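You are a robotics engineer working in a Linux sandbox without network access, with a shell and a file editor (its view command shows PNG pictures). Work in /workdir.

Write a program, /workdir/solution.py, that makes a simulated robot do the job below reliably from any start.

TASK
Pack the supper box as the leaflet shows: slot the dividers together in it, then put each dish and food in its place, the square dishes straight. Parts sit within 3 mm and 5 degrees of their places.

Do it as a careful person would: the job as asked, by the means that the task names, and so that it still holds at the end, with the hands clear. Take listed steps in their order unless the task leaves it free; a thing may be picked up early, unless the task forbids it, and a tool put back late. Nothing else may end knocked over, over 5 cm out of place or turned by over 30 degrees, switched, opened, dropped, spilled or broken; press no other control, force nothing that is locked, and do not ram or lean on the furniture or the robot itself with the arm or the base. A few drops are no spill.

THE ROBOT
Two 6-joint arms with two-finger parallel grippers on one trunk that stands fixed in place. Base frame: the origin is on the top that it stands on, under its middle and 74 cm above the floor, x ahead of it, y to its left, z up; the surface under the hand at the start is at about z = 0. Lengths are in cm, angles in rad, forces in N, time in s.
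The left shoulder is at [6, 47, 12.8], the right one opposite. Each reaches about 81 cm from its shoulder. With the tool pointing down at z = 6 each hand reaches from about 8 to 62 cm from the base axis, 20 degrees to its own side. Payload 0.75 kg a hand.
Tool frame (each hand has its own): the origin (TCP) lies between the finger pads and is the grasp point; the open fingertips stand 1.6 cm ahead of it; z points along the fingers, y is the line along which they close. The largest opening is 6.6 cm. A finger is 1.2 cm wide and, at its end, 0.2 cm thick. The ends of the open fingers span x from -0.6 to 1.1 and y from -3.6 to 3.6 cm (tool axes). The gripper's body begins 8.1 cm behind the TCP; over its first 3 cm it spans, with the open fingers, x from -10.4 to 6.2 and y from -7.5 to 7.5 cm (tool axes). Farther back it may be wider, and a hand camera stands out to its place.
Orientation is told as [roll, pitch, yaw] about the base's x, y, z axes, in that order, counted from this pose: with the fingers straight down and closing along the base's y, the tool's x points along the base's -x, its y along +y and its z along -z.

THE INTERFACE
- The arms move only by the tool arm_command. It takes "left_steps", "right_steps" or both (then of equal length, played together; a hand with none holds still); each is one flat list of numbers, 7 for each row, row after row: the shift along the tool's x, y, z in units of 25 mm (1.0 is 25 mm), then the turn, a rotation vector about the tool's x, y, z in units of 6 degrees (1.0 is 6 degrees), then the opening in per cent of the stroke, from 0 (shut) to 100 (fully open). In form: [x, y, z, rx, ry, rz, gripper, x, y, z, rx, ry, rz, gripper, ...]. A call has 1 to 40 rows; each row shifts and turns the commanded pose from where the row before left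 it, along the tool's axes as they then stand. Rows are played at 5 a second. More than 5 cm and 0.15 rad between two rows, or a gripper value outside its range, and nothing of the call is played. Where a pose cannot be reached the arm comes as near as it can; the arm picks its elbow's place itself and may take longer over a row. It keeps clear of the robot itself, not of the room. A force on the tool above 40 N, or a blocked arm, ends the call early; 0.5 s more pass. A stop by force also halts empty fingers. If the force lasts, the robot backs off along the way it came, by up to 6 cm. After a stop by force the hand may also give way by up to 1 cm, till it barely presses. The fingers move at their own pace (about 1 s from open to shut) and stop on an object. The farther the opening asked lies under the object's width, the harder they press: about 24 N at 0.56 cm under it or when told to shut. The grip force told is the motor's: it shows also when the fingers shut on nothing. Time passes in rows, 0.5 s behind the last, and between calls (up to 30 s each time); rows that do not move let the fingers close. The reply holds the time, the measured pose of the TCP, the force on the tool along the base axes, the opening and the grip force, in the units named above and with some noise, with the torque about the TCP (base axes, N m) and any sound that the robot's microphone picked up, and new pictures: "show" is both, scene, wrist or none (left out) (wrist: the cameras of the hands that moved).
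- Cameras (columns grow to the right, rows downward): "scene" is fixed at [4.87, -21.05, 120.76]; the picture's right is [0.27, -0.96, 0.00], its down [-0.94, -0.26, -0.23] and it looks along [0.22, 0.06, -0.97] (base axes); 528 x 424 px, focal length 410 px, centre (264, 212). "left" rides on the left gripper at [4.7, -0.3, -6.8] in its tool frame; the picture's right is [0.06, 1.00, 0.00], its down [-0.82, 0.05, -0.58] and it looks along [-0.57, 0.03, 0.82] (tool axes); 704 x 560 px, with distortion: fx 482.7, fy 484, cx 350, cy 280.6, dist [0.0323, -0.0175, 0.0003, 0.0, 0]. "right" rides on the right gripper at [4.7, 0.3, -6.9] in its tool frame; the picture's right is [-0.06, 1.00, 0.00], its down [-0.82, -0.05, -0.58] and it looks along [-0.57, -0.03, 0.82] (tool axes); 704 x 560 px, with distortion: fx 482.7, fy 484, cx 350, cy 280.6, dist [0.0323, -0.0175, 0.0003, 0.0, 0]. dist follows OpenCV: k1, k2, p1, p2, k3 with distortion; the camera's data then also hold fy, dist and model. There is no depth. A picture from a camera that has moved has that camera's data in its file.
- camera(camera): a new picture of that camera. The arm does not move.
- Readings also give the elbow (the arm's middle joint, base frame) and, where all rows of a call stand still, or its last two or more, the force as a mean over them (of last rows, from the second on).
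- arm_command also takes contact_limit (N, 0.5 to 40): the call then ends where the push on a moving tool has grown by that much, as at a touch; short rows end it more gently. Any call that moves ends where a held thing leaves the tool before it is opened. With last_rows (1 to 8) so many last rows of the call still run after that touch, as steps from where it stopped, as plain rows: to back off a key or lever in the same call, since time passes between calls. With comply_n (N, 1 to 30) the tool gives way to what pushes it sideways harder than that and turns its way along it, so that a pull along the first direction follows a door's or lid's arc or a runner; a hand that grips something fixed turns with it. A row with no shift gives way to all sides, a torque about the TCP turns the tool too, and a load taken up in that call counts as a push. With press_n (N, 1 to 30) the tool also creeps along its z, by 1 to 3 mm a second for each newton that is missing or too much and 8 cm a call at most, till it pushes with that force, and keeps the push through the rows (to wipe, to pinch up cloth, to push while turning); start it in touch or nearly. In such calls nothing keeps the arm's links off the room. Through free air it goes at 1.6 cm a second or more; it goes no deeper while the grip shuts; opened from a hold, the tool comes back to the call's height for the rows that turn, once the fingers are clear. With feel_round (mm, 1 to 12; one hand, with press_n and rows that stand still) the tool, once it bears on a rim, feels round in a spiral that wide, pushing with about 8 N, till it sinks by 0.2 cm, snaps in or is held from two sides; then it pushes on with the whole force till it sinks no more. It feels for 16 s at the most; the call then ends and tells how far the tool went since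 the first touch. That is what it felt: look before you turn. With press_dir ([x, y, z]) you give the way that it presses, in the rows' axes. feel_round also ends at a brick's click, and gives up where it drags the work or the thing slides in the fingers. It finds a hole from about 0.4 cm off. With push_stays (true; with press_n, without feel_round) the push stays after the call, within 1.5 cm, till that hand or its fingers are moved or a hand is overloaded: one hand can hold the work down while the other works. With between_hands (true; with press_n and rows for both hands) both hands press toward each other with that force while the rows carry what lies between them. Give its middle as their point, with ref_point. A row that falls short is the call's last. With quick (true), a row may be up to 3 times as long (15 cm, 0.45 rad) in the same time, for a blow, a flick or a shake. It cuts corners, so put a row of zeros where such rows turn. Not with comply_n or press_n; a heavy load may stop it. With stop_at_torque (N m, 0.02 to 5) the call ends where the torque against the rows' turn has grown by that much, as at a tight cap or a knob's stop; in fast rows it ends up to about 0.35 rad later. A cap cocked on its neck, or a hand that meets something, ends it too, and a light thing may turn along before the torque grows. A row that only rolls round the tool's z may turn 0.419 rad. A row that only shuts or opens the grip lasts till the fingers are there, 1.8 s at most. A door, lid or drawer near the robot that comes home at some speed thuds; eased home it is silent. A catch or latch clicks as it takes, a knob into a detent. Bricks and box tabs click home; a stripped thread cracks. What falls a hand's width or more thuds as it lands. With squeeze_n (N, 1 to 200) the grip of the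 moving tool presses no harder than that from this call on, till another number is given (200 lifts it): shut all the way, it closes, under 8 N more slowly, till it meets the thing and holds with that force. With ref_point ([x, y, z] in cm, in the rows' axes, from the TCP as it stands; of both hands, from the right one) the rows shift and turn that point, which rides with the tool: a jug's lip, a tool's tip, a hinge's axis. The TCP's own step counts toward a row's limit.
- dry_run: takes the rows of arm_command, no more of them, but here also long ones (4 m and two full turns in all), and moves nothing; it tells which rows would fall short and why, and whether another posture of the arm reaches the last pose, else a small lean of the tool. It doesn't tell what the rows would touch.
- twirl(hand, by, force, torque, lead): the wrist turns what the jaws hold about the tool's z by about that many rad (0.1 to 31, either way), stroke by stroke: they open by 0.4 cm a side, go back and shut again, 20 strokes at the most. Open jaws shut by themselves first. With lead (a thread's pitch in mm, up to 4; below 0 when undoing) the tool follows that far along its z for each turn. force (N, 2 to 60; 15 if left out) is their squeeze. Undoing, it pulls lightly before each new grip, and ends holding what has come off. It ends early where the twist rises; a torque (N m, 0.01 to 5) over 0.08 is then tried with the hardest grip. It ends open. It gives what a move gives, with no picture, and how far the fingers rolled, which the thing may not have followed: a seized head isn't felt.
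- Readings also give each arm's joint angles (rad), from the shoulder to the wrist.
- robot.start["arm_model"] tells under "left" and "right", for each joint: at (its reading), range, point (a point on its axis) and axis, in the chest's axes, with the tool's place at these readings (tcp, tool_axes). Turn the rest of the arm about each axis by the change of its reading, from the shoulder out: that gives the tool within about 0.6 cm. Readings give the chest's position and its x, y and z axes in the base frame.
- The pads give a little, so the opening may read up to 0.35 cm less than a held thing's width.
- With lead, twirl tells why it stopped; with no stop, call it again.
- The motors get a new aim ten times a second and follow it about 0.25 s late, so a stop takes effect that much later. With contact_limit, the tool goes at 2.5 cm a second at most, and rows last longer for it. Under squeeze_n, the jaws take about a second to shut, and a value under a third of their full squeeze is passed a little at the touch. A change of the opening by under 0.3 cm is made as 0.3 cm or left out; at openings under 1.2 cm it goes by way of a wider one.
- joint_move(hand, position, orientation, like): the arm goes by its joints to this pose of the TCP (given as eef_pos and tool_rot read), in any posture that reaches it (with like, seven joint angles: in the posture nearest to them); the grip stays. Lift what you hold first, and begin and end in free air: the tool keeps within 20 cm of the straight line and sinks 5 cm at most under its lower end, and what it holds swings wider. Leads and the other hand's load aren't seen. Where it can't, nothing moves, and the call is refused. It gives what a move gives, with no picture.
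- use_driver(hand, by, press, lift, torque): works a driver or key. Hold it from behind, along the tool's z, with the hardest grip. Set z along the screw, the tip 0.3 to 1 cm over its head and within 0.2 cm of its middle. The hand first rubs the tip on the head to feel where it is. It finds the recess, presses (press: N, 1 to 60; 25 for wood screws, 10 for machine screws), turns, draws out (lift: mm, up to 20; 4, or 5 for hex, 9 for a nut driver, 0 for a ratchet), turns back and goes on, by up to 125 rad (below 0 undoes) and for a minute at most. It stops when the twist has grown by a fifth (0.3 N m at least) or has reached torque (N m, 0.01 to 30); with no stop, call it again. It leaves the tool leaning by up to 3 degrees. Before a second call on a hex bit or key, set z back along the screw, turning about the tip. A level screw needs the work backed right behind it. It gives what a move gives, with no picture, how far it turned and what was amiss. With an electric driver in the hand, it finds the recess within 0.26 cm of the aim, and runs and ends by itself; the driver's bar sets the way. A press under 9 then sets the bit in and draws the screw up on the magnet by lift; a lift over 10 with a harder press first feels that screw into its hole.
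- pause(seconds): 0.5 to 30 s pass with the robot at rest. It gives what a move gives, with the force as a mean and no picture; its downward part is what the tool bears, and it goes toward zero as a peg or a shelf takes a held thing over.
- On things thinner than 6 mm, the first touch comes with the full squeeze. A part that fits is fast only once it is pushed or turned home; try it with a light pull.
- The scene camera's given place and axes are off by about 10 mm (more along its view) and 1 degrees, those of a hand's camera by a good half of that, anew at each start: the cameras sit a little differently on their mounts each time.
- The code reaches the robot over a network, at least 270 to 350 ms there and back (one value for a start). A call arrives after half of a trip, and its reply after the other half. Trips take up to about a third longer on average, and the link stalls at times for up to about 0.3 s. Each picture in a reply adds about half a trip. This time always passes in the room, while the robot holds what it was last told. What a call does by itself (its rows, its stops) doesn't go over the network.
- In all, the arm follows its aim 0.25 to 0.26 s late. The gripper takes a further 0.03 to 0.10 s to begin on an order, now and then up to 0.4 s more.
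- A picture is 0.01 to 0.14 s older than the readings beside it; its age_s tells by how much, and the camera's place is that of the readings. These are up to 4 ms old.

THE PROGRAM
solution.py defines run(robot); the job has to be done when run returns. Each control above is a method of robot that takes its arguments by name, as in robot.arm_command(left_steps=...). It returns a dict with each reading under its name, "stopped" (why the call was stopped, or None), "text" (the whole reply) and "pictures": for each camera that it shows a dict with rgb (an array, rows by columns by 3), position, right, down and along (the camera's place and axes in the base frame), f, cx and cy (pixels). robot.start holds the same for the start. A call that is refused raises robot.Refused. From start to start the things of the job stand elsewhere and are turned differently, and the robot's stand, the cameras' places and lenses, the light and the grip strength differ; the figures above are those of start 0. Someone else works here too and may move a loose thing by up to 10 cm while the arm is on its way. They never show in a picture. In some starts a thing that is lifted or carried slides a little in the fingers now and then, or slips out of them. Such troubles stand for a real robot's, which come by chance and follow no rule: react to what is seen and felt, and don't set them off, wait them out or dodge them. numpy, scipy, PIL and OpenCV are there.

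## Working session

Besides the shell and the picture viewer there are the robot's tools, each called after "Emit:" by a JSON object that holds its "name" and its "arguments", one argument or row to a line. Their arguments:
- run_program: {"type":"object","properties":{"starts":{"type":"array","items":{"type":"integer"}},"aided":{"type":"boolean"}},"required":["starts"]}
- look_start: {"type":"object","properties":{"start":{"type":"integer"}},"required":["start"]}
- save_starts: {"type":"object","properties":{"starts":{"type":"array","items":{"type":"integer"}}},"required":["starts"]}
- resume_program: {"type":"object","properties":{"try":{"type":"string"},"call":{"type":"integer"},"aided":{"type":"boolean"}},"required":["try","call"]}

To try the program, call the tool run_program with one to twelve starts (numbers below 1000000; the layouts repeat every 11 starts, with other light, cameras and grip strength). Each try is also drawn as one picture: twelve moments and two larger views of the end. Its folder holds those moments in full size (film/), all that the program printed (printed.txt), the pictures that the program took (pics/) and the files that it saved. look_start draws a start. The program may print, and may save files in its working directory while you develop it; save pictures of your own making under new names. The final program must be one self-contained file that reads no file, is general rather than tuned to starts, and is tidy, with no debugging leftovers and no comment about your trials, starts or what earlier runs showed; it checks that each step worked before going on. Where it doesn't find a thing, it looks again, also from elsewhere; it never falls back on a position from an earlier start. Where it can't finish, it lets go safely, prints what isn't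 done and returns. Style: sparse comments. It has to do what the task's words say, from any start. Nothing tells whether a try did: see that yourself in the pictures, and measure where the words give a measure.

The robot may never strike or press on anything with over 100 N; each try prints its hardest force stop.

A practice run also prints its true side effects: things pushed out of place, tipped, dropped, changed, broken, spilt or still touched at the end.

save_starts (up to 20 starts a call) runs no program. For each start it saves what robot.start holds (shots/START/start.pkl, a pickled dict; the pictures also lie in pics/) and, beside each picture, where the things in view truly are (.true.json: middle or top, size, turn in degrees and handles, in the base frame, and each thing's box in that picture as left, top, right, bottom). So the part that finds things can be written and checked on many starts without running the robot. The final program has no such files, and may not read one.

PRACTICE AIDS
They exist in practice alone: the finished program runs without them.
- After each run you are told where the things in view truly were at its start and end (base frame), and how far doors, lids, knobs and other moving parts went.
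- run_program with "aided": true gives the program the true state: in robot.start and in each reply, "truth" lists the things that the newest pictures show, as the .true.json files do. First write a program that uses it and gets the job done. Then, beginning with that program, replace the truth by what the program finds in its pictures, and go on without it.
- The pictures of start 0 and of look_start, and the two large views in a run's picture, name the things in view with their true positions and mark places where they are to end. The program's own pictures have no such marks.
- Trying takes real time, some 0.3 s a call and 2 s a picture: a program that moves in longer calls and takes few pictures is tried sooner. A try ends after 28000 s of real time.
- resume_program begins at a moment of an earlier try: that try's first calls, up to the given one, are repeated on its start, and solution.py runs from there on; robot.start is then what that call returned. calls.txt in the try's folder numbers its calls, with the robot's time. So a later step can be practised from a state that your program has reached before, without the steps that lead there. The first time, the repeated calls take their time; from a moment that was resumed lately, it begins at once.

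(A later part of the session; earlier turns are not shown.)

Emit:
{"name": "run_program", "arguments": {
  "starts": [55,56,57,58,59,60,61,62,63,64,65],
  "aided": true
}}

```text
start 55: the program ran to its end; ended at 1857 s after 768 calls; force stops 0; side effects: sb long is still touched; picture: runs/039_start55/film.png
truly, at the start (base frame, cm): lacquer supper box middle [37.7, -15.2, 2.2], turned -67.0 degrees; long divider middle [43.3, 18.2, 2.4], turned -99.0 degrees; short divider middle [34.5, 19.6, 2.4], turned -99.0 degrees; short divider middle [38.9, 18.9, 2.4], turned -99.0 degrees; little blue bowl middle [11.2, 3.5, 1.3], turned -157.0 degrees; square white dish middle [3.3, 16.6, 0.9], turned 41.0 degrees; square green dish middle [17.5, 17.6, 0.9], turned -172.0 degrees; simmered radish round middle [49.9, -35.9, 1.6], turned -104.0 degrees; grilled salmon piece middle [47.9, -42.1, 1.2], turned 10.0 degrees; rolled omelette slice middle [29.3, -63.6, 1.2], turned 1.0 degrees; moulded rice cake middle [20.5, -58.0, 1.9], turned 84.0 degrees; lidded soy pot middle [35.1, -45.0, 3.7], turned 158.0 degrees; pink bean sweet middle [42.5, -61.2, 1.6], turned -164.0 degrees; divider rack middle [38.9, 18.9, 0.8], turned -99.0 degrees; food board middle [32.4, -46.0, 0.6], turned -90.0 degrees; leaflet middle [65.6, -13.1, 13.3], turned -90.0 degrees
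truly, at the end (base frame, cm): lacquer supper box middle [42.3, -18.4, 2.2], turned -83.0 degrees; long divider middle [42.4, -18.2, 6.7], turned -83.0 degrees; short divider middle [34.6, 19.6, 2.4], turned -99.0 degrees; short divider middle [39.0, 18.9, 2.4], turned -99.0 degrees; little blue bowl middle [11.2, 3.5, 1.3], turned -157.0 degrees; square white dish middle [3.3, 16.6, 0.9], turned 41.0 degrees; square green dish middle [17.5, 17.6, 0.9], turned -172.0 degrees; simmered radish round middle [49.9, -35.9, 1.6], turned -104.0 degrees; grilled salmon piece middle [47.9, -42.1, 1.2], turned 10.0 degrees; rolled omelette slice middle [29.3, -63.6, 1.2], turned 1.0 degrees; moulded rice cake middle [20.5, -58.0, 1.9], turned 84.0 degrees; lidded soy pot middle [35.1, -45.0, 3.7], turned 158.0 degrees; pink bean sweet middle [42.5, -61.2, 1.6], turned -164.0 degrees; leaflet middle [65.6, -13.1, 13.3], turned -90.0 degrees; divider rack middle [39.0, 18.9, 0.8], turned -99.0 degrees; food board middle [32.4, -46.0, 0.6], turned -90.0 degrees
Packing the long divider: the box was not where it had been.
Packing the long divider: the left arm was stopped (out of reach).
Packing the long divider: a move of the left arm was refused (row 1 steps farther than a row can; nothing moved).
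Packing the long divider: the place to press on is out of reach.
Packing the long divider: the place to press on is out of reach.
Packing the long divider: a move of the left arm was refused (row 1 steps farther than a row can; nothing moved).
Packing the long divider: a move of the left arm was refused (row 1 steps farther than a row can; nothing moved).
Packing the long divider: the place to press on is out of reach.
Packing the long divider: the place to press on is out of reach.
Packing the long divider: the place to press on is out of reach.
Packing the long divider: the place to press on is out of reach.
Packing the long divider: the place to press on is out of reach.
Packing the long divider: the place to press on is out of reach.
Packing the long divider: the place to press on is out of reach.
Packing the long divider: the place to press on is out of reach.

start 56: the program ran to its end; ended at 1336 s after 537 calls; force stops 0; side effects: sb long is still touched; picture: runs/039_start56/film.png
truly, at the start (base frame, cm): lacquer supper box middle [41.9, 1.3, 2.2], turned 91.0 degrees; long divider middle [49.5, 31.8, 2.4], turned -110.0 degrees; short divider middle [41.0, 34.9, 2.4], turned -110.0 degrees; short divider middle [45.3, 33.3, 2.4], turned -110.0 degrees; little blue bowl middle [24.4, 20.2, 1.3], turned 7.0 degrees; square white dish middle [11.6, 18.5, 0.9], turned 17.0 degrees; square green dish middle [19.0, 37.7, 0.9], turned -124.0 degrees; simmered radish round middle [41.7, -46.1, 1.6], turned 33.0 degrees; grilled salmon piece middle [26.3, -26.1, 1.2], turned 135.0 degrees; rolled omelette slice middle [49.4, -29.5, 1.2], turned -7.0 degrees; moulded rice cake middle [25.2, -42.6, 1.9], turned -141.0 degrees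; lidded soy pot middle [33.3, -21.4, 3.7], turned 54.0 degrees; pink bean sweet middle [24.8, -34.1, 1.6], turned 8.0 degrees; divider rack middle [45.3, 33.3, 0.8], turned -110.0 degrees; food board middle [37.4, -31.0, 0.6], turned -90.0 degrees; leaflet middle [67.0, 5.3, 13.3], turned -91.0 degrees
truly, at the end (base frame, cm): lacquer supper box middle [44.0, 1.2, 8.0], turned 90.0 degrees; long divider middle [43.1, 2.2, 11.2], turned -94.0 degrees; short divider middle [41.0, 34.9, 2.4], turned -110.0 degrees; short divider middle [45.3, 33.3, 2.4], turned -110.0 degrees; little blue bowl middle [24.4, 20.2, 1.3], turned 7.0 degrees; square white dish middle [11.6, 18.5, 0.9], turned 17.0 degrees; square green dish middle [19.0, 37.7, 0.9], turned -124.0 degrees; simmered radish round middle [41.7, -46.1, 1.6], turned 33.0 degrees; grilled salmon piece middle [26.3, -26.1, 1.2], turned 135.0 degrees; rolled omelette slice middle [49.4, -29.5, 1.2], turned -7.0 degrees; moulded rice cake middle [25.2, -42.6, 1.9], turned -141.0 degrees; lidded soy pot middle [33.3, -21.4, 3.7], turned 54.0 degrees; pink bean sweet middle [24.8, -34.1, 1.6], turned 8.0 degrees; leaflet middle [67.0, 5.3, 13.3], turned -91.0 degrees; divider rack middle [45.3, 33.3, 0.8], turned -110.0 degrees; food board middle [37.4, -31.0, 0.6], turned -90.0 degrees
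Packing the long divider: the box was not where it had been.
Packing the long divider: the left arm has no free way.
Lifting the hand: the left arm was stopped (stopped in row 3 (left hand): the arm was blocked; the commanded pose is now the measured one).
Packing the long divider: the left arm has no free way.
Lifting the hand: the left arm was stopped (stopped in row 11 (left hand): the arm was blocked; the commanded pose is now the measured one).
Packing the long divider: the left arm has no free way.
Lifting the hand: the left arm was stopped (stopped in row 12 (left hand): the arm was blocked; the commanded pose is now the measured one).
Packing the long divider: the left arm has no free way.
Lifting the hand: the left arm was stopped (stopped in row 14 (left hand): the arm was blocked; the commanded pose is now the measured one).
Packing the long divider: the left arm has no free way.
Packing the long divider: the box was not found again.
Packing the long divider: the box was not found again.
Packing the long divider: the box was not found again.
Packing the long divider: the box was not found again.
Packing the long divider: the box was not found again.

start 57: the program ran to its end; ended at 2787 s after 1079 calls; force stops 0; side effects: none; picture: runs/039_start57/film.png
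truly, at the start (base frame, cm): lacquer supper box middle [26.3, -14.7, 2.2], turned 177.0 degrees; long divider middle [47.5, 14.8, 2.4], turned -109.0 degrees; short divider middle [39.0, 17.7, 2.4], turned -109.0 degrees; short divider middle [43.3, 16.2, 2.4], turned -109.0 degrees; little blue bowl middle [12.7, 27.1, 1.3], turned -144.0 degrees; square white dish middle [28.1, 7.2, 0.9], turned 108.0 degrees; square green dish middle [12.4, 6.3, 0.9], turned 88.0 degrees; simmered radish round middle [20.9, -49.3, 1.6], turned -160.0 degrees; grilled salmon piece middle [49.4, -37.3, 1.2], turned 175.0 degrees; rolled omelette slice middle [45.2, -27.6, 1.2], turned -174.0 degrees; moulded rice cake middle [44.9, -55.5, 1.9], turned -159.0 degrees; lidded soy pot middle [25.7, -60.6, 1.9], turned 0.0 degrees; pink bean sweet middle [15.8, -36.0, 1.6], turned -152.0 degrees; food board middle [33.2, -44.8, 0.6], turned -91.0 degrees; divider rack middle [43.3, 16.2, 0.8], turned -109.0 degrees; leaflet middle [65.2, -13.3, 13.3], turned -93.0 degrees
truly, at the end (base frame, cm): lacquer supper box middle [26.5, -12.0, 2.2], turned 167.0 degrees; long divider middle [26.5, -12.0, 2.4], turned -13.0 degrees; short divider middle [30.6, -13.0, 5.8], turned 74.0 degrees; short divider middle [22.0, -11.0, 2.4], turned -103.0 degrees; little blue bowl middle [12.7, 27.1, 1.3], turned -144.0 degrees; square white dish middle [28.1, 7.2, 0.9], turned 108.0 degrees; square green dish middle [12.4, 6.3, 0.9], turned 88.0 degrees; simmered radish round middle [20.9, -49.3, 1.6], turned -160.0 degrees; grilled salmon piece middle [49.4, -37.3, 1.2], turned 175.0 degrees; rolled omelette slice middle [45.2, -27.6, 1.2], turned -174.0 degrees; moulded rice cake middle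 [44.9, -55.5, 1.9], turned -159.0 degrees; pink bean sweet middle [15.8, -36.0, 1.6], turned -152.0 degrees; food board middle [33.2, -44.8, 0.6], turned -91.0 degrees; divider rack middle [43.3, 16.2, 0.8], turned -109.0 degrees
Packing the long divider: a move of the left arm was refused (row 1 steps farther than a row can; nothing moved).
Packing the short divider: the box was not where it had been.
Packing the short divider: the box was not where it had been.
Packing the short divider: the left arm was stopped (stopped in row 6 (left hand): the arm was blocked; the commanded pose is now the measured one).
Packing the short divider: the box was not where it had been.
Packing the short divider: the box was not where it had been.
Packing the short divider: the left arm was stopped (stopped in row 7 (left hand): the arm was blocked; the commanded pose is now the measured one).
Giving up: the short divider is not in its place. Not in place: short divider, green dish, white dish, blue bowl, omelette, salmon, radish, bean sweet, soy pot, rice cake

start 58: the program ran to its end; ended at 2225 s after 913 calls; force stops 1, the hardest at 40 N; side effects: sb short1 is still touched; picture: runs/039_start58/film.png
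truly, at the start (base frame, cm): lacquer supper box middle [26.9, -14.2, 2.2], turned 161.0 degrees; long divider middle [52.1, 16.0, 2.4], turned -96.0 degrees; short divider middle [43.2, 17.0, 2.4], turned -96.0 degrees; short divider middle [47.6, 16.5, 2.4], turned -96.0 degrees; little blue bowl middle [50.7, -5.7, 1.3], turned -124.0 degrees; square white dish middle [14.9, 10.7, 0.9], turned 180.0 degrees; square green dish middle [21.4, 32.7, 0.9], turned -134.0 degrees; simmered radish round middle [58.8, -54.8, 1.7], turned -72.0 degrees; grilled salmon piece middle [36.2, -46.2, 2.4], turned -37.0 degrees; rolled omelette slice middle [47.4, -63.1, 1.2], turned 33.0 degrees; moulded rice cake middle [24.6, -35.6, 1.9], turned 7.0 degrees; lidded soy pot middle [52.6, -33.9, 1.9], turned -73.0 degrees; pink bean sweet middle [48.5, -50.8, 2.8], turned 169.0 degrees; pickled plums jar middle [73.9, 44.0, 4.3], turned -78.0 degrees; food board middle [43.5, -49.1, 0.6], turned -71.0 degrees; rice seasoning jar middle [72.7, 35.0, 4.8], turned -96.0 degrees
truly, at the end (base frame, cm): lacquer supper box middle [29.6, -16.0, 2.2], turned 161.0 degrees; long divider middle [29.6, -16.0, 2.4], turned 161.0 degrees; short divider middle [43.2, 17.1, 2.4], turned -96.0 degrees; short divider middle [33.8, -19.1, 11.4], turned -106.0 degrees; little blue bowl middle [50.7, -5.7, 1.3], turned -124.0 degrees; square white dish middle [14.9, 10.7, 0.9], turned 180.0 degrees; square green dish middle [21.4, 32.7, 0.9], turned -134.0 degrees; simmered radish round middle [58.8, -54.8, 1.7], turned -72.0 degrees; grilled salmon piece middle [36.2, -46.2, 2.4], turned -37.0 degrees; rolled omelette slice middle [47.4, -63.1, 1.2], turned 33.0 degrees; moulded rice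 cake middle [24.6, -35.6, 1.9], turned 7.0 degrees; lidded soy pot middle [52.6, -33.9, 1.9], turned -73.0 degrees; pink bean sweet middle [48.5, -50.8, 2.8], turned 169.0 degrees; divider rack middle [47.7, 16.5, 0.8], turned -97.0 degrees; leaflet middle [69.0, -4.5, 13.3], turned -95.0 degrees; food board middle [43.5, -49.1, 0.6], turned -71.0 degrees
Packing the long divider: the left arm was stopped (stopped in row 12 (right hand): the force on the tool passed its limit at 40 N (the readings are from after the stop); the commanded pose is now the measured one).
Packing the long divider: the box was not where it had been.
Packing the long divider: the box was not where it had been.
Packing the long divider: a move of the left arm was refused (row 1 steps farther than a row can; nothing moved).
Packing the long divider: a move of the left arm was refused (row 1 steps farther than a row can; nothing moved).
Packing the short divider: the box was not where it had been.
Packing the short divider: the box was not where it had been.
Packing the short divider: the short divider cannot be seen in the hand.
Packing the short divider: the box was not where it had been.
Packing the short divider: the short divider cannot be seen in the hand.
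Packing the short divider: the short divider cannot be seen in the hand.
Packing the short divider: the short divider cannot be seen in the hand.
Packing the short divider: the short divider cannot be seen in the hand.
Packing the short divider: the short divider cannot be seen in the hand.
Packing the short divider: the short divider cannot be seen in the hand.

start 59: the program ran to its end; ended at 4299 s after 1702 calls; force stops 0; side effects: sb short0 is still touched; picture: runs/039_start59/film.png
truly, at the start (base frame, cm): lacquer supper box middle [27.1, -10.3, 2.2], turned 160.0 degrees; long divider middle [47.2, 20.6, 2.4], turned -92.0 degrees; short divider middle [38.2, 21.0, 2.4], turned -92.0 degrees; short divider middle [42.7, 20.8, 2.4], turned -92.0 degrees; little blue bowl middle [25.8, 11.0, 1.3], turned 110.0 degrees; square green dish middle [14.3, 31.2, 0.9], turned 169.0 degrees; simmered radish round middle [16.0, -37.5, 1.6], turned -15.0 degrees; grilled salmon piece middle [36.8, -41.4, 2.4], turned -146.0 degrees; rolled omelette slice middle [35.3, -58.1, 1.2], turned -173.0 degrees; moulded rice cake middle [42.7, -50.0, 2.6], turned -168.0 degrees; lidded soy pot middle [44.9, -36.1, 2.5], turned 78.0 degrees; pink bean sweet middle [18.4, -29.4, 1.6], turned 50.0 degrees; food board middle [32.4, -41.0, 0.6], turned -90.0 degrees; divider rack middle [42.7, 20.8, 0.8], turned -92.0 degrees; leaflet middle [60.7, -11.7, 13.3], turned -86.0 degrees
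truly, at the end (base frame, cm): lacquer supper box middle [20.4, -19.5, 2.2], turned 170.0 degrees; long divider middle [20.4, -19.5, 2.4], turned -10.0 degrees; short divider middle [13.3, -16.3, 8.2], turned -107.0 degrees; short divider middle [24.9, -20.3, 2.4], turned 80.0 degrees; little blue bowl middle [25.8, 11.0, 1.3], turned 110.0 degrees; square white dish middle [31.2, 27.2, 0.9], turned 177.0 degrees; square green dish middle [14.3, 31.2, 0.9], turned 169.0 degrees; simmered radish round middle [16.0, -37.5, 1.6], turned -15.0 degrees; rolled omelette slice middle [35.3, -58.1, 1.2], turned -174.0 degrees; moulded rice cake middle [42.8, -51.4, 2.5], turned -144.0 degrees; lidded soy pot middle [44.9, -36.1, 2.5], turned 78.0 degrees; pink bean sweet middle [17.9, -31.2, 1.6], turned 45.0 degrees; leaflet middle [60.7, -11.7, 13.3], turned -86.0 degrees; food board middle [31.6, -44.3, 0.6], turned -87.0 degrees; divider rack middle [43.0, 20.8, 0.8], turned -92.0 degrees
Packing the short divider: the box was not where it had been.
Packing the short divider: the box was not where it had been.
Packing the short divider: the box was not where it had been.
Packing the short divider: the box was not where it had been.
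Packing the short divider: the short divider cannot be seen in the hand.
Packing the short divider: the box was not where it had been.
Packing the short divider: the short divider cannot be seen in the hand.
Packing the short divider: the short divider cannot be seen in the hand.
Packing the short divider: the short divider cannot be seen in the hand.
Packing the short divider: the short divider cannot be seen in the hand.
Packing the short divider: the box was not where it had been.
Packing the short divider: the box was not where it had been.
Packing the short divider: the box was not where it had been.
Packing the short divider: the box was not where it had been.
Packing the short divider: the box was not where it had been.

start 60: the program ran to its end; ended at 3145 s after 1206 calls; force stops 0; side effects: sb green is still touched; picture: runs/039_start60/film.png
truly, at the start (base frame, cm): lacquer supper box middle [30.0, -14.3, 2.2], turned -84.0 degrees; long divider middle [37.5, 15.8, 2.4], turned -107.0 degrees; short divider middle [28.9, 18.4, 2.4], turned -107.0 degrees; short divider middle [33.2, 17.1, 2.4], turned -107.0 degrees; little blue bowl middle [8.8, 6.1, 1.3], turned -67.0 degrees; square white dish middle [55.8, 8.6, 0.9], turned 78.0 degrees; square green dish middle [16.2, 19.7, 0.9], turned 14.0 degrees; simmered radish round middle [29.7, -62.3, 1.6], turned -46.0 degrees; grilled salmon piece middle [46.3, -20.6, 1.2], turned -51.0 degrees; rolled omelette slice middle [18.2, -33.1, 1.2], turned 30.0 degrees; moulded rice cake middle [45.9, -27.7, 1.9], turned 77.0 degrees; lidded soy pot middle [45.3, -36.4, 2.5], turned 134.0 degrees; pink bean sweet middle [18.7, -41.4, 1.6], turned -163.0 degrees; divider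 rack middle [33.2, 17.1, 0.8], turned -107.0 degrees; food board middle [32.4, -46.0, 0.6], turned -90.0 degrees; leaflet middle [63.4, -20.8, 13.3], turned -95.0 degrees
truly, at the end (base frame, cm): lacquer supper box middle [32.3, -14.3, 2.2], turned -80.0 degrees; long divider middle [32.3, -14.3, 2.4], turned -80.0 degrees; short divider middle [31.5, -9.8, 2.4], turned -170.0 degrees; short divider middle [33.1, -18.7, 2.4], turned -170.0 degrees; little blue bowl middle [29.2, -24.1, 1.9], turned -64.0 degrees; square white dish middle [27.7, -15.1, 1.5], turned -170.0 degrees; square green dish middle [28.9, 0.2, 27.1], turned 140.0 degrees; simmered radish round middle [29.3, -24.1, 2.7], turned 173.0 degrees; grilled salmon piece middle [27.7, -15.1, 2.3], turned 101.0 degrees; rolled omelette slice middle [24.0, 3.3, 1.4], turned 27.0 degrees; moulded rice cake middle [38.5, -22.6, 2.5], turned -126.0 degrees; lidded soy pot middle [36.9, -13.5, 3.1], turned 11.0 degrees; pink bean sweet middle [35.2, -4.4, 2.2], turned 89.0 degrees; divider rack middle [33.1, 17.1, 0.8], turned -108.0 degrees
Packing the short divider: the box was not where it had been.
Packing the blue bowl: the right arm was stopped (stopped in row 9 (right hand): the held thing left the tool; the commanded pose is now the measured one).
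Packing the bean sweet: the right arm was stopped (out of reach).
Packing the soy pot: the right arm was stopped (stopped in row 8 (right hand): the held thing left the tool; the commanded pose is now the measured one).
Packing the rice cake: the rice cake was not where it had been.
Packing the green dish: the green dish was not found.
Packing the green dish: the green dish was not found.
Packing the green dish: the green dish was not found.
Packing the green dish: the green dish is out of reach.
Packing the green dish: the green dish was not found.
Packing the green dish: the green dish was not found.
Packing the green dish: the green dish was not where it had been.
Packing the green dish: the green dish was not where it had been.
Packing the green dish: the green dish was not where it had been.
Packing the green dish: the green dish was not where it had been.

start 61: the program ran to its end; ended at 5533 s after 2253 calls; force stops 0; side effects: none; picture: runs/039_start61/film.png
truly, at the start (base frame, cm): lacquer supper box middle [35.4, -6.4, 2.2], turned -82.0 degrees; long divider middle [52.1, 21.4, 2.4], turned -80.0 degrees; short divider middle [43.3, 19.9, 2.4], turned -80.0 degrees; short divider middle [47.7, 20.6, 2.4], turned -80.0 degrees; little blue bowl middle [44.4, 36.0, 1.3], turned 21.0 degrees; square white dish middle [19.6, 14.8, 0.9], turned -82.0 degrees; square green dish middle [19.6, 33.4, 0.9], turned 29.0 degrees; simmered radish round middle [40.1, -56.7, 1.6], turned 143.0 degrees; grilled salmon piece middle [55.6, -14.4, 1.2], turned -62.0 degrees; rolled omelette slice middle [42.9, -30.6, 2.4], turned 16.0 degrees; moulded rice cake middle [21.5, -28.3, 1.9], turned 13.0 degrees; lidded soy pot middle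 [24.8, -51.3, 2.5], turned 36.0 degrees; pink bean sweet middle [50.0, -28.9, 1.6], turned 44.0 degrees; divider rack middle [47.7, 20.6, 0.8], turned -80.0 degrees; food board middle [37.4, -41.0, 0.6], turned -90.0 degrees; leaflet middle [70.2, -14.3, 13.3], turned -89.0 degrees
truly, at the end (base frame, cm): lacquer supper box middle [32.2, -11.8, 2.2], turned -109.0 degrees; long divider middle [32.2, -11.8, 2.4], turned -109.0 degrees; short divider middle [43.2, 19.8, 2.4], turned -80.0 degrees; short divider middle [8.6, -16.6, 0.3], turned -179.0 degrees; little blue bowl middle [44.4, 36.0, 1.3], turned 21.0 degrees; square white dish middle [19.6, 14.8, 0.9], turned -82.0 degrees; square green dish middle [19.6, 33.4, 0.9], turned 29.0 degrees; simmered radish round middle [40.1, -56.7, 1.6], turned 143.0 degrees; grilled salmon piece middle [55.6, -14.4, 1.2], turned -62.0 degrees; rolled omelette slice middle [42.9, -30.6, 2.4], turned 16.0 degrees; moulded rice cake middle [21.5, -28.3, 1.9], turned 13.0 degrees; lidded soy pot middle [24.8, -51.3, 2.5], turned 36.0 degrees; pink bean sweet middle [50.0, -28.9, 1.6], turned 44.0 degrees; food board middle [37.4, -41.0, 0.6], turned -90.0 degrees; divider rack middle [47.6, 20.6, 0.8], turned -80.0 degrees
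Packing the long divider: the box was not where it had been.
Packing the long divider: the box was not where it had been.
Packing the long divider: the left arm was stopped (stopped in row 18 (left hand): the held thing left the tool; the commanded pose is now the measured one).
Packing the long divider: a move of the right arm was refused (row 1 steps farther than a row can; nothing moved).
Packing the short divider: the box was not where it had been.
Packing the short divider: the box was not where it had been.
Packing the short divider: the box was not where it had been.
Packing the short divider: the short divider cannot be seen in the hand.
Packing the short divider: the box was not where it had been.
Giving up: the short divider is not in its place. Not in place: short divider, short divider, green dish, white dish, blue bowl, omelette, salmon, radish, bean sweet, soy pot, rice cake

start 62: the program ran to its end; ended at 2874 s after 1104 calls; force stops 0; side effects: none; picture: runs/039_start62/film.png
truly, at the start (base frame, cm): lacquer supper box middle [27.9, -10.2, 2.2], turned 74.0 degrees; long divider middle [50.3, 25.3, 2.4], turned -87.0 degrees; short divider middle [41.3, 24.8, 2.4], turned -87.0 degrees; short divider middle [45.8, 25.0, 2.4], turned -87.0 degrees; little blue bowl middle [50.1, -12.8, 1.3], turned -24.0 degrees; square white dish middle [67.9, 17.5, 0.9], turned 19.0 degrees; square green dish middle [14.1, 22.5, 0.9], turned 81.0 degrees; simmered radish round middle [26.1, -32.9, 1.6], turned -70.0 degrees; grilled salmon piece middle [54.5, -28.5, 1.2], turned 172.0 degrees; rolled omelette slice middle [33.8, -52.1, 2.4], turned 4.0 degrees; moulded rice cake middle [25.0, -51.9, 1.9], turned 127.0 degrees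; lidded soy pot middle [51.4, -45.7, 2.5], turned -42.0 degrees; pink bean sweet middle [49.1, -36.5, 1.6], turned 12.0 degrees; food board middle [37.4, -41.0, 0.6], turned -90.0 degrees; divider rack middle [45.8, 25.0, 0.8], turned -87.0 degrees; leaflet middle [68.1, -11.1, 13.3], turned -89.0 degrees
truly, at the end (base frame, cm): lacquer supper box middle [29.2, -13.5, 2.2], turned 69.0 degrees; long divider middle [31.8, -15.8, 2.9], turned -111.0 degrees; short divider middle [41.3, 24.8, 2.4], turned -87.0 degrees; short divider middle [45.8, 25.0, 2.4], turned -87.0 degrees; little blue bowl middle [50.1, -12.8, 1.3], turned -24.0 degrees; square white dish middle [67.9, 17.5, 0.9], turned 19.0 degrees; square green dish middle [14.1, 22.5, 0.9], turned 81.0 degrees; simmered radish round middle [26.1, -32.9, 1.6], turned -70.0 degrees; grilled salmon piece middle [54.5, -28.5, 1.2], turned 172.0 degrees; rolled omelette slice middle [34.2, -53.5, 2.4], turned 5.0 degrees; moulded rice cake middle [25.0, -51.9, 1.9], turned 127.0 degrees; lidded soy pot middle [51.4, -45.7, 2.5], turned -42.0 degrees; pink bean sweet middle [49.1, -36.5, 1.6], turned 12.0 degrees; food board middle [37.6, -42.5, 0.6], turned -89.0 degrees; divider rack middle [45.8, 25.0, 0.8], turned -87.0 degrees
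Packing the long divider: the box was not where it had been.
Packing the long divider: the box was not where it had been.
Packing the long divider: the left arm was stopped (stopped in row 6 (left hand): the held thing left the tool; the commanded pose is now the measured one).
Giving up: the long divider is not in its place. Not in place: long divider, short divider, short divider, green dish, white dish, blue bowl, omelette, salmon, radish, bean sweet, soy pot, rice cake

start 63: the program ran to its end; ended at 3047 s after 1133 calls; force stops 0; side effects: none; picture: runs/039_start63/film.png
truly, at the start (base frame, cm): lacquer supper box middle [23.1, 7.2, 2.2], turned -7.0 degrees; long divider middle [51.1, 29.6, 2.4], turned -89.0 degrees; short divider middle [42.1, 29.5, 2.4], turned -89.0 degrees; short divider middle [46.6, 29.6, 2.4], turned -89.0 degrees; little blue bowl middle [30.1, 25.1, 1.3], turned 2.0 degrees; square white dish middle [15.8, 30.5, 0.9], turned -146.0 degrees; square green dish middle [23.5, 40.2, 0.9], turned -71.0 degrees; grilled salmon piece middle [49.0, -6.1, 1.2], turned -166.0 degrees; rolled omelette slice middle [20.4, -15.7, 1.2], turned -51.0 degrees; moulded rice cake middle [39.8, -17.9, 3.1], turned 25.0 degrees; lidded soy pot middle [38.7, -28.6, 3.7], turned 100.0 degrees; pink bean sweet middle [20.0, -36.3, 1.6], turned -29.0 degrees; food board middle [32.4, -26.0, 0.6], turned -90.0 degrees; divider rack middle [46.6, 29.6, 0.8], turned -89.0 degrees; leaflet middle [66.0, 7.0, 13.3], turned -90.0 degrees
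truly, at the end (base frame, cm): lacquer supper box middle [23.2, 7.2, 2.2], turned -7.0 degrees; long divider middle [23.2, 7.2, 2.4], turned 173.0 degrees; short divider middle [27.7, 6.6, 2.4], turned -97.0 degrees; short divider middle [18.7, 7.7, 2.4], turned 83.0 degrees; little blue bowl middle [14.6, 12.9, 1.9], turned 57.0 degrees; square white dish middle [23.8, 11.8, 1.5], turned -7.0 degrees; square green dish middle [31.3, 10.8, 1.5], turned 83.0 degrees; simmered radish round middle [14.5, 13.1, 2.7], turned -172.0 degrees; grilled salmon piece middle [23.7, 11.8, 2.3], turned -6.0 degrees; rolled omelette slice middle [31.4, 10.8, 2.3], turned 83.0 degrees; moulded rice cake middle [13.4, 3.6, 2.5], turned 109.0 degrees; lidded soy pot middle [22.7, 2.6, 3.1], turned 117.0 degrees; pink bean sweet middle [31.8, 1.5, 2.1], turned 108.0 degrees; food board middle [32.4, -26.0, 0.6], turned -90.0 degrees; divider rack middle [46.7, 29.5, 0.8], turned -89.0 degrees; rice vinegar bottle middle [68.9, -45.0, 10.0], turned -99.0 degrees
Packing the bean sweet: the right arm was stopped (stopped in row 21 (right hand): the held thing left the tool; the commanded pose is now the measured one).
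Packing the green dish: the green dish was not found.
Packing the green dish: the green dish was not found.
Packing the green dish: the green dish is out of reach.
Packing the green dish: the green dish is out of reach.
Packing the green dish: the green dish was not found.
Packing the green dish: the green dish was not found.
Packing the green dish: the green dish is out of reach.
Packing the green dish: the green dish is out of reach.
Packing the green dish: the green dish is out of reach.
Packing the green dish: the green dish is out of reach.
Packing the green dish: the green dish was not found.
Packing the green dish: the green dish is out of reach.
Packing the green dish: the green dish is out of reach.
Packing the green dish: the green dish was not found.

start 64: the program ran to its end; ended at 3327 s after 1291 calls; force stops 0; side effects: none; picture: runs/039_start64/film.png
truly, at the start (base frame, cm): lacquer supper box middle [38.1, 1.9, 2.2], turned -177.0 degrees; long divider middle [53.2, 34.9, 2.4], turned -86.0 degrees; short divider middle [44.3, 34.4, 2.4], turned -86.0 degrees; short divider middle [48.7, 34.6, 2.4], turned -86.0 degrees; little blue bowl middle [28.6, 18.2, 1.3], turned -42.0 degrees; square white dish middle [22.9, 30.3, 0.9], turned -29.0 degrees; square green dish middle [25.0, 46.6, 0.9], turned -127.0 degrees; simmered radish round middle [23.9, -37.1, 1.6], turned -108.0 degrees; grilled salmon piece middle [49.9, -16.1, 1.2], turned -88.0 degrees; rolled omelette slice middle [33.9, -19.6, 2.1], turned 43.0 degrees; moulded rice cake middle [42.9, -25.1, 3.1], turned 123.0 degrees; lidded soy pot middle [52.4, -29.3, 2.5], turned -108.0 degrees; pink bean sweet middle [31.3, -45.0, 2.8], turned -31.0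 degrees; divider rack middle [48.7, 34.6, 0.8], turned -86.0 degrees; food board middle [37.4, -33.1, 0.6], turned -91.0 degrees; leaflet middle [68.2, 0.2, 13.3], turned -94.0 degrees
truly, at the end (base frame, cm): lacquer supper box middle [38.3, 0.3, 2.2], turned -173.0 degrees; long divider middle [38.3, 0.3, 2.4], turned 7.0 degrees; short divider middle [42.8, 0.8, 2.4], turned 97.0 degrees; short divider middle [33.8, -0.2, 2.4], turned 97.0 degrees; little blue bowl middle [28.6, 3.8, 1.9], turned -54.0 degrees; square white dish middle [37.8, 4.9, 1.5], turned -83.0 degrees; square green dish middle [48.9, 6.1, 3.0], turned -173.0 degrees; simmered radish round middle [28.7, 3.8, 2.7], turned 170.0 degrees; grilled salmon piece middle [37.8, 4.9, 2.3], turned -173.0 degrees; rolled omelette slice middle [47.3, 6.0, 2.9], turned -83.0 degrees; lidded soy pot middle [38.9, -4.3, 3.1], turned -81.0 degrees; pink bean sweet middle [47.9, -3.1, 2.2], turned 143.0 degrees; leaflet middle [68.2, 0.2, 13.3], turned -94.0 degrees; food board middle [37.4, -33.1, 0.6], turned -91.0 degrees; divider rack middle [48.8, 34.6, 0.8], turned -86.0 degrees
Packing the long divider: a move of the left arm was refused (row 1 steps farther than a row can; nothing moved).
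Packing the short divider: a move of the left arm was refused (row 1 steps farther than a row can; nothing moved).
Packing the short divider: a move of the left arm was refused (row 1 steps farther than a row can; nothing moved).
Packing the bean sweet: the box was not where it had been.
Packing the green dish: the green dish is out of reach.
Packing the green dish: the green dish is out of reach.
Packing the green dish: the left arm was stopped (out of reach).
Packing the green dish: the green dish was not found.
Packing the green dish: the green dish is out of reach.
Packing the green dish: the green dish was not where it had been.
Packing the green dish: the green dish is out of reach.
Packing the green dish: the green dish was not found.
Packing the green dish: the green dish is out of reach.
Packing the green dish: the green dish was not found.
Packing the green dish: the green dish is out of reach.

start 65: the program ran to its end; ended at 2866 s after 1114 calls; force stops 0; side effects: none; picture: runs/039_start65/film.png
truly, at the start (base frame, cm): lacquer supper box middle [31.5, -14.6, 2.2], turned -32.0 degrees; long divider middle [43.3, 16.6, 2.4], turned -105.0 degrees; short divider middle [34.6, 18.9, 2.4], turned -105.0 degrees; short divider middle [38.9, 17.8, 2.4], turned -105.0 degrees; little blue bowl middle [20.8, 6.9, 1.3], turned 92.0 degrees; square white dish middle [14.1, 25.8, 0.9], turned 133.0 degrees; square green dish middle [61.6, 13.2, 0.9], turned 110.0 degrees; simmered radish round middle [53.8, -39.3, 1.6], turned 3.0 degrees; grilled salmon piece middle [53.1, -19.1, 1.2], turned 175.0 degrees; rolled omelette slice middle [24.3, -34.1, 1.2], turned 177.0 degrees; moulded rice cake middle [29.8, -49.8, 3.1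], turned -72.0 degrees; lidded soy pot middle [37.6, -45.6, 3.7], turned -126.0 degrees; pink bean sweet middle [23.8, -41.0, 1.6], turned -24.0 degrees; food board middle [38.0, -47.0, 0.6], turned -90.0 degrees; divider rack middle [38.9, 17.8, 0.8], turned -105.0 degrees; leaflet middle [67.9, -17.6, 13.3], turned -87.0 degrees
truly, at the end (base frame, cm): lacquer supper box middle [32.3, -16.6, 2.2], turned -32.0 degrees; long divider middle [41.8, 43.1, 1.8], turned -79.0 degrees; short divider middle [34.7, 18.9, 2.4], turned -105.0 degrees; short divider middle [39.1, 17.7, 2.4], turned -105.0 degrees; little blue bowl middle [20.8, 6.9, 1.3], turned 92.0 degrees; square white dish middle [14.1, 25.8, 0.9], turned 133.0 degrees; square green dish middle [61.6, 13.2, 0.9], turned 110.0 degrees; simmered radish round middle [53.8, -39.3, 1.6], turned 3.0 degrees; grilled salmon piece middle [53.1, -19.1, 1.2], turned 175.0 degrees; rolled omelette slice middle [24.3, -34.1, 1.2], turned 177.0 degrees; moulded rice cake middle [29.8, -49.8, 3.1], turned -72.0 degrees; lidded soy pot middle [37.6, -45.6, 3.7], turned -126.0 degrees; pink bean sweet middle [23.8, -41.0, 1.6], turned -24.0 degrees; food board middle [38.0, -47.0, 0.6], turned -90.0 degrees; divider rack middle [39.1, 17.7, 0.8], turned -105.0 degrees
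Packing the long divider: a move of the left arm was refused (row 1 steps farther than a row can; nothing moved).
Packing the long divider: a move of the left arm was refused (row 1 steps farther than a row can; nothing moved).
Lifting the hand: a move of the left arm was refused (row 1 steps farther than a row can; nothing moved).
Giving up: the long divider is not in its place. Not in place: long divider, short divider, short divider, green dish, white dish, blue bowl, omelette, salmon, radish, bean sweet, soy pot, rice cake
```

```bash
cd /workdir; for s in 55 56 57 58 59 60 61 62 63 64 65; do echo "== $s"; grep -E " (watch|hover|ends|PRINT|deliver|find_box|seat|over|miss (long|short)) " runs/039_start$s/log.txt | head -12 | cut -c1-190; done
```

```text
== 55
97 t279 r399 miss long divider [-28.55 18.33 -0.03] [ -0.24 0.09 -31.69] 0
107 t305 r415 deliver long divider left 0.98 4.69
115 t323 r432 watch long divider 0.98 True <36.83 -15.35 11.54 y-66.7 t6.9> [-0.09 0.03 0.05] [0.15 0.29 0.1 ] TRUE d[ 0.04 -0.06 0.06] y-0.1 t7
117 t329 r437 hover 0 [[ 0.05 -0.02 0.13] [ 0.05 -0. 0.17]] True
122 t338 r446 watch long divider 0.97 True <37.46 -15.38 8.36 y-66.9 t6.9> [ 0.01 -0.1 0.05] [-0.01 -0.09 -0.14] TRUE d[ 0.07 -0.01 -0.06] y0.1 t7
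124 t342 r450 hover 0 [[-0.11 -0. -0. ] [-0.11 -0.1 -0.08]] True
131 t367 r478 watch long divider 0.97 False <37.36 -14.64 6.22 y-66.9 t2.3> [-0.02 0.1 0.06] [-0.09 -2.18 -0.04] TRUE d[ 0.02 -0.02 -0.02] y0.2 t2
132 t369 r479 ends [[ 13.43 -0.11 -0.3 ] [-13.34 0.05 0.77]]
132 t369 r480 over 0.39 right 0.00 <33.18 -28.61 4.40 y-156.8 t180.0>
144 t395 r507 deliver long divider left 0.66 3.77
152 t411 r523 watch long divider 0.81 True <37.05 -14.99 10.79 y-66.7 t6.9> [-0.06 0.05 -0.09] [ 0.09 -0.14 -0.37] TRUE d[-0.02 -0.16 0.01] y-0.1 t7
155 t419 r529 hover 0 [[ 0.12 0.03 0.02] [ 0.12 -0.01 0.09]] True
== 56
97 t280 r399 miss long divider [-30.34 7.96 -0.08] [ 0.14 -0.1 -20.83] 0
107 t306 r415 deliver long divider left 0.41 7.42
115 t325 r432 watch long divider 0.98 True <41.80 1.45 11.34 y-88.9 t5.2> [-0.16 -0.08 0.12] [0.07 0.68 0.24] TRUE d[ 0.11 0.09 -0.04] y-0.1 t6
117 t331 r437 hover 0 [[-0.09 -0.01 0.04] [-0.09 -0.05 -0.09]] False
122 t345 r450 watch long divider 0.96 True <42.82 1.29 8.02 y-89.4 t6.8> [ 0.08 0.11 -0.05] [-0.07 -0.26 -0.24] TRUE d[ 0.03 -0.02 -0.02] y0.3 t7
124 t349 r453 hover 0 [[ 0.06 -0.01 0.07] [ 0.06 0.09 0.12]] False
129 t365 r470 watch long divider 0.98 True <42.68 1.24 8.22 y-88.7 t6.8> [-0.04 -0.06 0.05] [-0. -0.07 0.25] TRUE d[ 0.08 0.01 -0.02] y-0.3 t7
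130 t368 r471 hover 0 [[ 0.01 -0.05 -0.02] [ 0.01 -0.01 0.01]] True
137 t397 r501 watch long divider 0.97 True <42.26 2.03 5.91 y-90.4 t1.1> [-0.3 0.05 0.04] [-0.05 -1.11 -0.55] TRUE d[-0.04 -0.07 -0.01] y0.4 t1
138 t398 r503 ends [[ 13.52 -0.01 -0.34] [-13.27 0.66 0.15]]
138 t398 r503 over 0.40 right 0.00 <33.50 -9.64 4.40 y-179.0 t180.0>
150 t425 r530 deliver long divider left 0.18 6.94
== 57
138 t420 r551 miss long divider [-19.51 -30.74 0.09] [ 0.32 0.34 74.45] 0
147 t440 r564 deliver long divider left inf -1.00
155 t469 r591 watch long divider 0.93 <19.44 -7.31 17.73 y-56.3 t10.6> [-0.09 -0.08 -0.07] [-1.81 0.33 -0.34] TRUE d[-0.04 0.07 0.07] y-0.6 t12
167 t493 r612 deliver long divider right 0.02 7.30
175 t515 r632 watch long divider 0.98 True <26.99 -15.12 11.08 y177.4 t5.9> [-0.31 0.11 0.29] [0.17 0.27 0.37] TRUE d[ 0.01 -0.09 0.02] y-0.3 t6
177 t520 r636 hover 0 [[-0.04 -0.09 -0.1 ] [-0.04 0.02 -0.06]] False
182 t528 r645 watch long divider 0.95 True <26.53 -14.24 7.88 y177.7 t6.2> [ 0.01 0.02 -0.03] [0.11 0.28 0.26] TRUE d[-0.07 -0.13 0.02] y-0.6 t7
183 t531 r647 hover 0 [[-0.03 -0.04 0.08] [-0.03 0. 0.02]] True
190 t555 r671 watch long divider 0.96 True <27.16 -14.08 6.02 y176.4 t1.5> [-0.22 -0.03 0.11] [ 0.11 -1.29 -1.22] TRUE d[-0.03 -0.14 -0.02] y-0.3 t1
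191 t556 r672 ends [[ 13.51 0.01 -0.31] [-13.28 0.35 0.4 ]]
191 t556 r672 over 2.13 left 20.00 <38.17 -5.52 4.40 y-92.8 t160.0>
203 t589 r702 PRINT Packing the long divider: a move of the left arm was refused (row 1 steps farther than a row can; nothing moved).
== 58
98 t290 r461 miss long divider [13.91 36.82 0.07] [ 0.35 -0.11 -77.15] 0
107 t308 r473 deliver long divider left 1.16 3.07
116 t332 r495 watch long divider 0.94 True <25.83 -13.05 7.77 y-19.0 t4.3> [-0.05 0.13 -0.32] [ 0.11 0.55 -0.42] TRUE d[ 0.03 -0.03 0.03] y0.2 t5
118 t337 r499 hover 0 [[ 0.02 0.06 -0.09] [ 0.02 0.11 -0.1 ]] False
123 t347 r509 watch long divider 0.97 True <27.07 -13.97 8.35 y-18.8 t6.4> [-0.03 -0.07 0.06] [ 0.05 -0.03 -0.03] TRUE d[ 0.06 -0.03 0.05] y0.0 t7
129 t360 r520 hover 0 [[-0.03 0.29 -0.34] [-0.03 0.35 -0.36]] True
136 t385 r547 watch long divider 0.78 True <26.75 -13.44 6.13 y-18.1 t3.6> [-0.37 0.03 -0.09] [-0.02 -3.44 -0.56] TRUE d[-0. -0.05 0.17] y0.4 t3
137 t386 r549 ends [[ 13.23 -0.11 -0.68] [-13.51 -0.41 0.99]]
137 t386 r549 over 0.38 right 0.00 <34.50 -26.12 4.40 y-108.8 t180.0>
149 t418 r581 deliver long divider left 0.83 2.40
157 t437 r600 watch long divider 0.80 True <25.60 -14.01 11.52 y-18.7 t8.4> [0.09 0.03 0.11] [-0.02 -2.21 0.05] TRUE d[ 0. -0.07 -0.02] y-0.1 t9
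159 t444 r605 hover 0 [[ 0.08 -0.04 -0.09] [ 0.08 0.09 -0.06]] False
== 59
98 t293 r403 miss long divider [ 8.57 35.94 0.01] [ 0.04 -0.05 -72.7 ] 0
109 t314 r416 deliver long divider left 0.41 5.33
118 t339 r440 watch long divider 0.83 True <26.21 -10.30 11.02 y-19.9 t7.5> [-0.04 0.04 -0.02] [ 0.14 -0.26 0.08] TRUE d[-0.02 -0.01 -0.02] y0.7 t7
120 t345 r445 hover 0 [[-0.02 0.06 -0.03] [-0.02 0.02 -0.05]] True
125 t355 r456 watch long divider 0.93 True <26.89 -10.15 8.01 y-20.4 t6.4> [ 0.01 0.08 -0.09] [ 0.1 0.21 -0.24] TRUE d[ 0.02 -0.12 0.09] y0.3 t7
126 t358 r458 hover 0 [[ 0.03 0.03 -0.02] [ 0.03 0.07 -0.03]] True
133 t383 r485 watch long divider 0.85 True <26.64 -10.07 6.13 y-19.9 t2.6> [-0.35 -0.07 0.26] [ 0.02 -2.44 0.09] TRUE d[-0.05 -0.02 -0.03] y0.8 t2
134 t385 r487 ends [[ 13.07 -0.01 -0.45] [-13.7 -0.16 0.75]]
134 t385 r487 over 0.38 right 0.00 <33.90 -22.65 4.40 y-110.1 t180.0>
146 t416 r519 deliver long divider left 0.26 4.03
154 t433 r535 watch long divider 0.94 True <26.23 -10.19 10.72 y-19.7 t6.2> [-0.15 0.1 -0.15] [ 0.12 -0.11 0.37] TRUE d[ 0.08 -0.13 0.08] y0.6 t7
157 t441 r541 hover 0 [[ 0.01 0.05 -0.06] [ 0.01 0.05 -0.09]] False
== 60
99 t294 r437 miss long divider [-29. 10.83 -0.08] [ -0.49 -0.04 -23.51] 0
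108 t318 r452 deliver long divider left 0.30 4.87
116 t337 r470 watch long divider 0.92 True <29.27 -14.23 10.47 y-83.2 t6.0> [-0.1 -0.04 -0.38] [-0.24 0.42 -0.29] TRUE d[0.05 0.02 0.03] y0.7 t6
117 t340 r473 hover 0 [[-0.02 -0.07 0.07] [-0.02 -0. -0.06]] False
122 t349 r483 watch long divider 0.96 True <30.16 -14.26 8.13 y-83.7 t6.3> [-0.03 -0.01 0.07] [ 0.01 -0.16 -0.11] TRUE d[ 0.03 0.06 -0.03] y0.3 t7
123 t351 r485 hover 0 [[ 0.08 0.02 -0.08] [ 0.08 -0.02 0.08]] True
130 t375 r512 watch long divider 0.98 True <30.02 -13.73 5.79 y-84.3 t0.8> [-0.08 0.14 0.04] [-0.03 -0.79 -0.61] TRUE d[ 0.06 -0.04 0.01] y0.9 t1
131 t377 r513 ends [[ 13.46 -0.02 -0.37] [-13.34 0.31 -0.03]]
131 t377 r514 over 0.38 right 0.00 <40.58 -23.76 4.40 y-173.2 t180.0>
143 t404 r544 deliver long divider left 0.50 4.02
151 t421 r560 watch long divider 0.96 True <29.21 -13.81 11.17 y-82.1 t4.1> [ 0.02 -0.02 0.02] [-0.01 -1.59 0.58] TRUE d[ 0.03 0.03 -0.07] y-0.1 t4
152 t424 r564 hover 1 [[ 0.01 -0.07 0.01] [ 0.01 -0.04 -0.05]] False
== 61
98 t305 r441 miss long divider [-25.42 20.26 -0.06] [-0.04 0.05 2.29] 0
111 t336 r459 deliver long divider left 0.14 6.22
119 t356 r477 watch long divider 0.90 True <34.03 -6.64 11.14 y-81.8 t6.6> [-0.16 -0.14 -0.07] [-0.16 0.14 0.14] TRUE d[0.16 0.02 0.06] y-0.3 t7
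121 t361 r482 hover 0 [[ 0.09 0.09 -0.08] [ 0.09 -0.06 -0.04]] False
126 t370 r492 watch long divider 0.77 True <35.42 -6.46 7.98 y-81.8 t6.5> [-0. 0.11 0.04] [-0.01 -0.24 -0.02] TRUE d[ 0.16 -0.05 0.12] y-0.3 t7
128 t375 r496 hover 0 [[ 0.04 0.01 0.17] [ 0.04 -0.06 0.13]] True
135 t399 r523 watch long divider 0.83 True <34.78 -5.73 5.83 y-83.8 t0.4> [-0.27 0.08 0.2 ] [ 0.03 0.12 -1.39] TRUE d[ 0.11 0.01 -0.13] y-0.3 t1
136 t401 r525 ends [[ 13.63 -0.22 -0.24] [-13.15 0.78 -0.11]]
136 t401 r526 over 0.38 right 0.00 <27.43 -18.39 4.40 y-172.0 t180.0>
149 t432 r558 deliver long divider left 0.23 4.93
161 t460 r585 find_box 0.89 [-1.04 -1.29 -0. 0. 0. -0.1 ]
161 t460 r585 PRINT Packing the long divider: the box was not where it had been.
== 62
98 t285 r427 miss long divider [-40.22 12.15 0.04] [ 0.49 0.03 18.82] 0
107 t309 r442 deliver long divider left 0.21 6.26
115 t332 r462 watch long divider 0.96 True <27.07 -9.63 11.15 y-104.6 t5.3> [-0.02 0.03 0.03] [0.21 0.47 0.02] TRUE d[-0.06 -0.08 -0.05] y0.2 t5
116 t336 r465 hover 0 [[ 0.06 0.03 0.14] [ 0.06 -0.12 0.18]] True
121 t347 r477 watch long divider 0.98 True <27.28 -10.08 8.17 y-105.5 t6.2> [-0.04 -0.11 0.02] [0.09 0.16 0.11] TRUE d[0.06 0.02 0.03] y0.2 t6
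123 t352 r481 hover 0 [[ 0.09 0.06 0.04] [ 0.09 0.02 -0.05]] True
130 t377 r507 watch long divider 0.80 True <27.46 -9.60 5.64 y-106.4 t1.5> [-0.4 0.14 0.08] [-0.06 -0.76 -0.69] TRUE d[ 0.05 -0.13 0.06] y0.1 t2
131 t378 r509 ends [[ 13.45 -0.18 -0.68] [-13.33 0.37 -0.01]]
131 t378 r510 over 0.38 right 0.00 <33.40 -23.10 4.40 y164.6 t180.0>
144 t414 r548 deliver long divider left 0.15 4.99
152 t436 r569 watch long divider 0.97 True <27.45 -8.55 10.72 y-105.9 t3.4> [-1.19 -0.07 0.27] [-0.25 10.56 -1.52] TRUE d[ 0.08 -0.03 -0.02] y0.5 t3
156 t445 r576 hover 0 [[ 0.03 0.1 -0.08] [ 0.03 0. 0.07]] False
== 63
97 t285 r444 miss long divider [25.43 25.46 0.01] [ 0.29 -0.32 -82.32] 0
106 t306 r457 deliver long divider left 0.02 7.64
114 t325 r474 watch long divider 0.98 True <23.26 7.56 11.25 y174.4 t7.1> [ 0.02 -0.15 -0.06] [-0.16 -0.56 0.23] TRUE d[0.16 0.1 0.05] y0.1 t8
116 t330 r479 hover 1 [[-0.05 -0.05 -0.02] [-0.05 -0.05 0.05]] False
121 t339 r487 watch long divider 0.97 True <23.32 7.08 8.11 y173.5 t6.6> [0.03 0.02 0.03] [-0.1 0.31 -0.11] TRUE d[0.09 0.13 0.09] y-0.0 t7
122 t341 r489 hover 1 [[ 0.08 0.02 0.01] [ 0.08 0.06 -0.04]] True
129 t364 r514 watch long divider 0.98 True <22.81 7.33 5.67 y173.7 t0.2> [0.36 0.05 0.11] [-0.02 0.15 -0.71] TRUE d[-0.06 0.11 0.03] y0.9 t1
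130 t366 r516 ends [[ 13.34 0.14 -0.3 ] [-13.46 0.11 -0.37]]
144 t392 r538 miss long divider [0.01 0.02 2.55] [-0.16 3.21 0.09] 0
144 t392 r538 seat -3.20 2.91
144 t392 r538 over 0.02 left 0.00 <20.07 7.62 4.20 y83.6 t180.0>
170 t442 r576 miss long divider [ 0.24 -0.07 -0.04] [-0.22 -0.04 0.18] 1
== 64
98 t288 r437 miss long divider [16.95 32.14 -0.06] [ 0.28 -0.07 -89.78] 0
107 t308 r450 deliver long divider left 0.18 7.42
115 t333 r472 watch long divider 0.97 True <37.89 2.62 10.69 y4.0 t7.6> [ 0.01 0.1 -0.04] [ 0.15 -0.17 0.26] TRUE d[-0.03 -0.1 0.01] y0.6 t8
117 t338 r476 hover 0 [[ 0.08 0.04 -0.01] [ 0.08 0.05 -0. ]] False
122 t355 r492 watch long divider 0.98 True <38.25 2.40 8.08 y3.7 t6.4> [ 0.02 -0.01 -0.01] [ 0.11 0. -0.07] TRUE d[-0.08 -0.13 0.02] y0.0 t6
123 t357 r495 hover 0 [[-0.01 0.01 0.15] [-0.01 0. 0.05]] True
130 t382 r521 watch long divider 0.97 True <37.66 2.41 5.47 y3.7 t0.2> [-0.37 0.01 0.05] [ 0.11 0. -0.49] TRUE d[ 0.01 -0.06 0.03] y0.0 t0
131 t383 r523 ends [[-13.4 0.07 -0.59] [ 13.4 0.05 -0.46]]
142 t408 r540 miss long divider [ 0.06 -0.01 2.15] [-0.11 -0.87 0.05] 0
142 t408 r540 seat 2.72 2.24
142 t408 r540 over 0.52 left 15.00 <40.73 2.60 4.20 y93.6 t165.0>
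160 t438 r564 PRINT Packing the long divider: a move of the left arm was refused (row 1 steps farther than a row can; nothing moved).
== 65
98 t291 r441 miss long divider [-6.68 32.57 0.04] [ 0.36 -0.24 -72.56] 0
108 t312 r455 deliver long divider left 0.72 3.15
117 t339 r480 watch long divider 0.96 True <30.86 -14.81 11.42 y-33.3 t7.4> [-0.05 0.06 0.05] [ 0.06 -0.09 -0.42] TRUE d[ 0. 0.05 -0.02] y-0.1 t8
119 t345 r484 hover 0 [[ 0.08 -0.08 0.13] [ 0.08 -0. 0.21]] False
124 t354 r494 watch long divider 0.99 True <31.86 -14.79 8.02 y-32.4 t6.8> [-0.07 -0. -0.06] [ 0.04 -0.21 -0.01] TRUE d[ 0.02 0. -0.02] y0.1 t7
127 t361 r499 hover 0 [[0.02 0.02 0.01] [0.02 0.08 0.05]] True
134 t384 r524 watch long divider 0.77 True <31.62 -14.05 6.10 y-30.8 t3.2> [-0.34 0.02 -0.16] [-0.19 -3.28 0.49] TRUE d[ 0.08 -0. 0.2 ] y-0.6 t3
135 t386 r525 ends [[ 13.4 -0.12 -0.64] [-13.35 -0.93 0.76]]
135 t386 r526 over 0.38 right 0.00 <36.15 -28.41 4.40 y-122.4 t180.0>
148 t417 r557 deliver long divider left 0.46 2.41
156 t434 r573 watch long divider 0.97 True <30.57 -14.77 10.30 y-33.4 t4.9> [-0.03 -0.03 0.21] [-0.09 0.29 -0.51] TRUE d[ 0.1 -0.04 -0. ] y0.0 t5
157 t437 r575 hover 0 [[-0.09 0.02 -0.09] [-0.09 -0.01 -0.19]] False
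```

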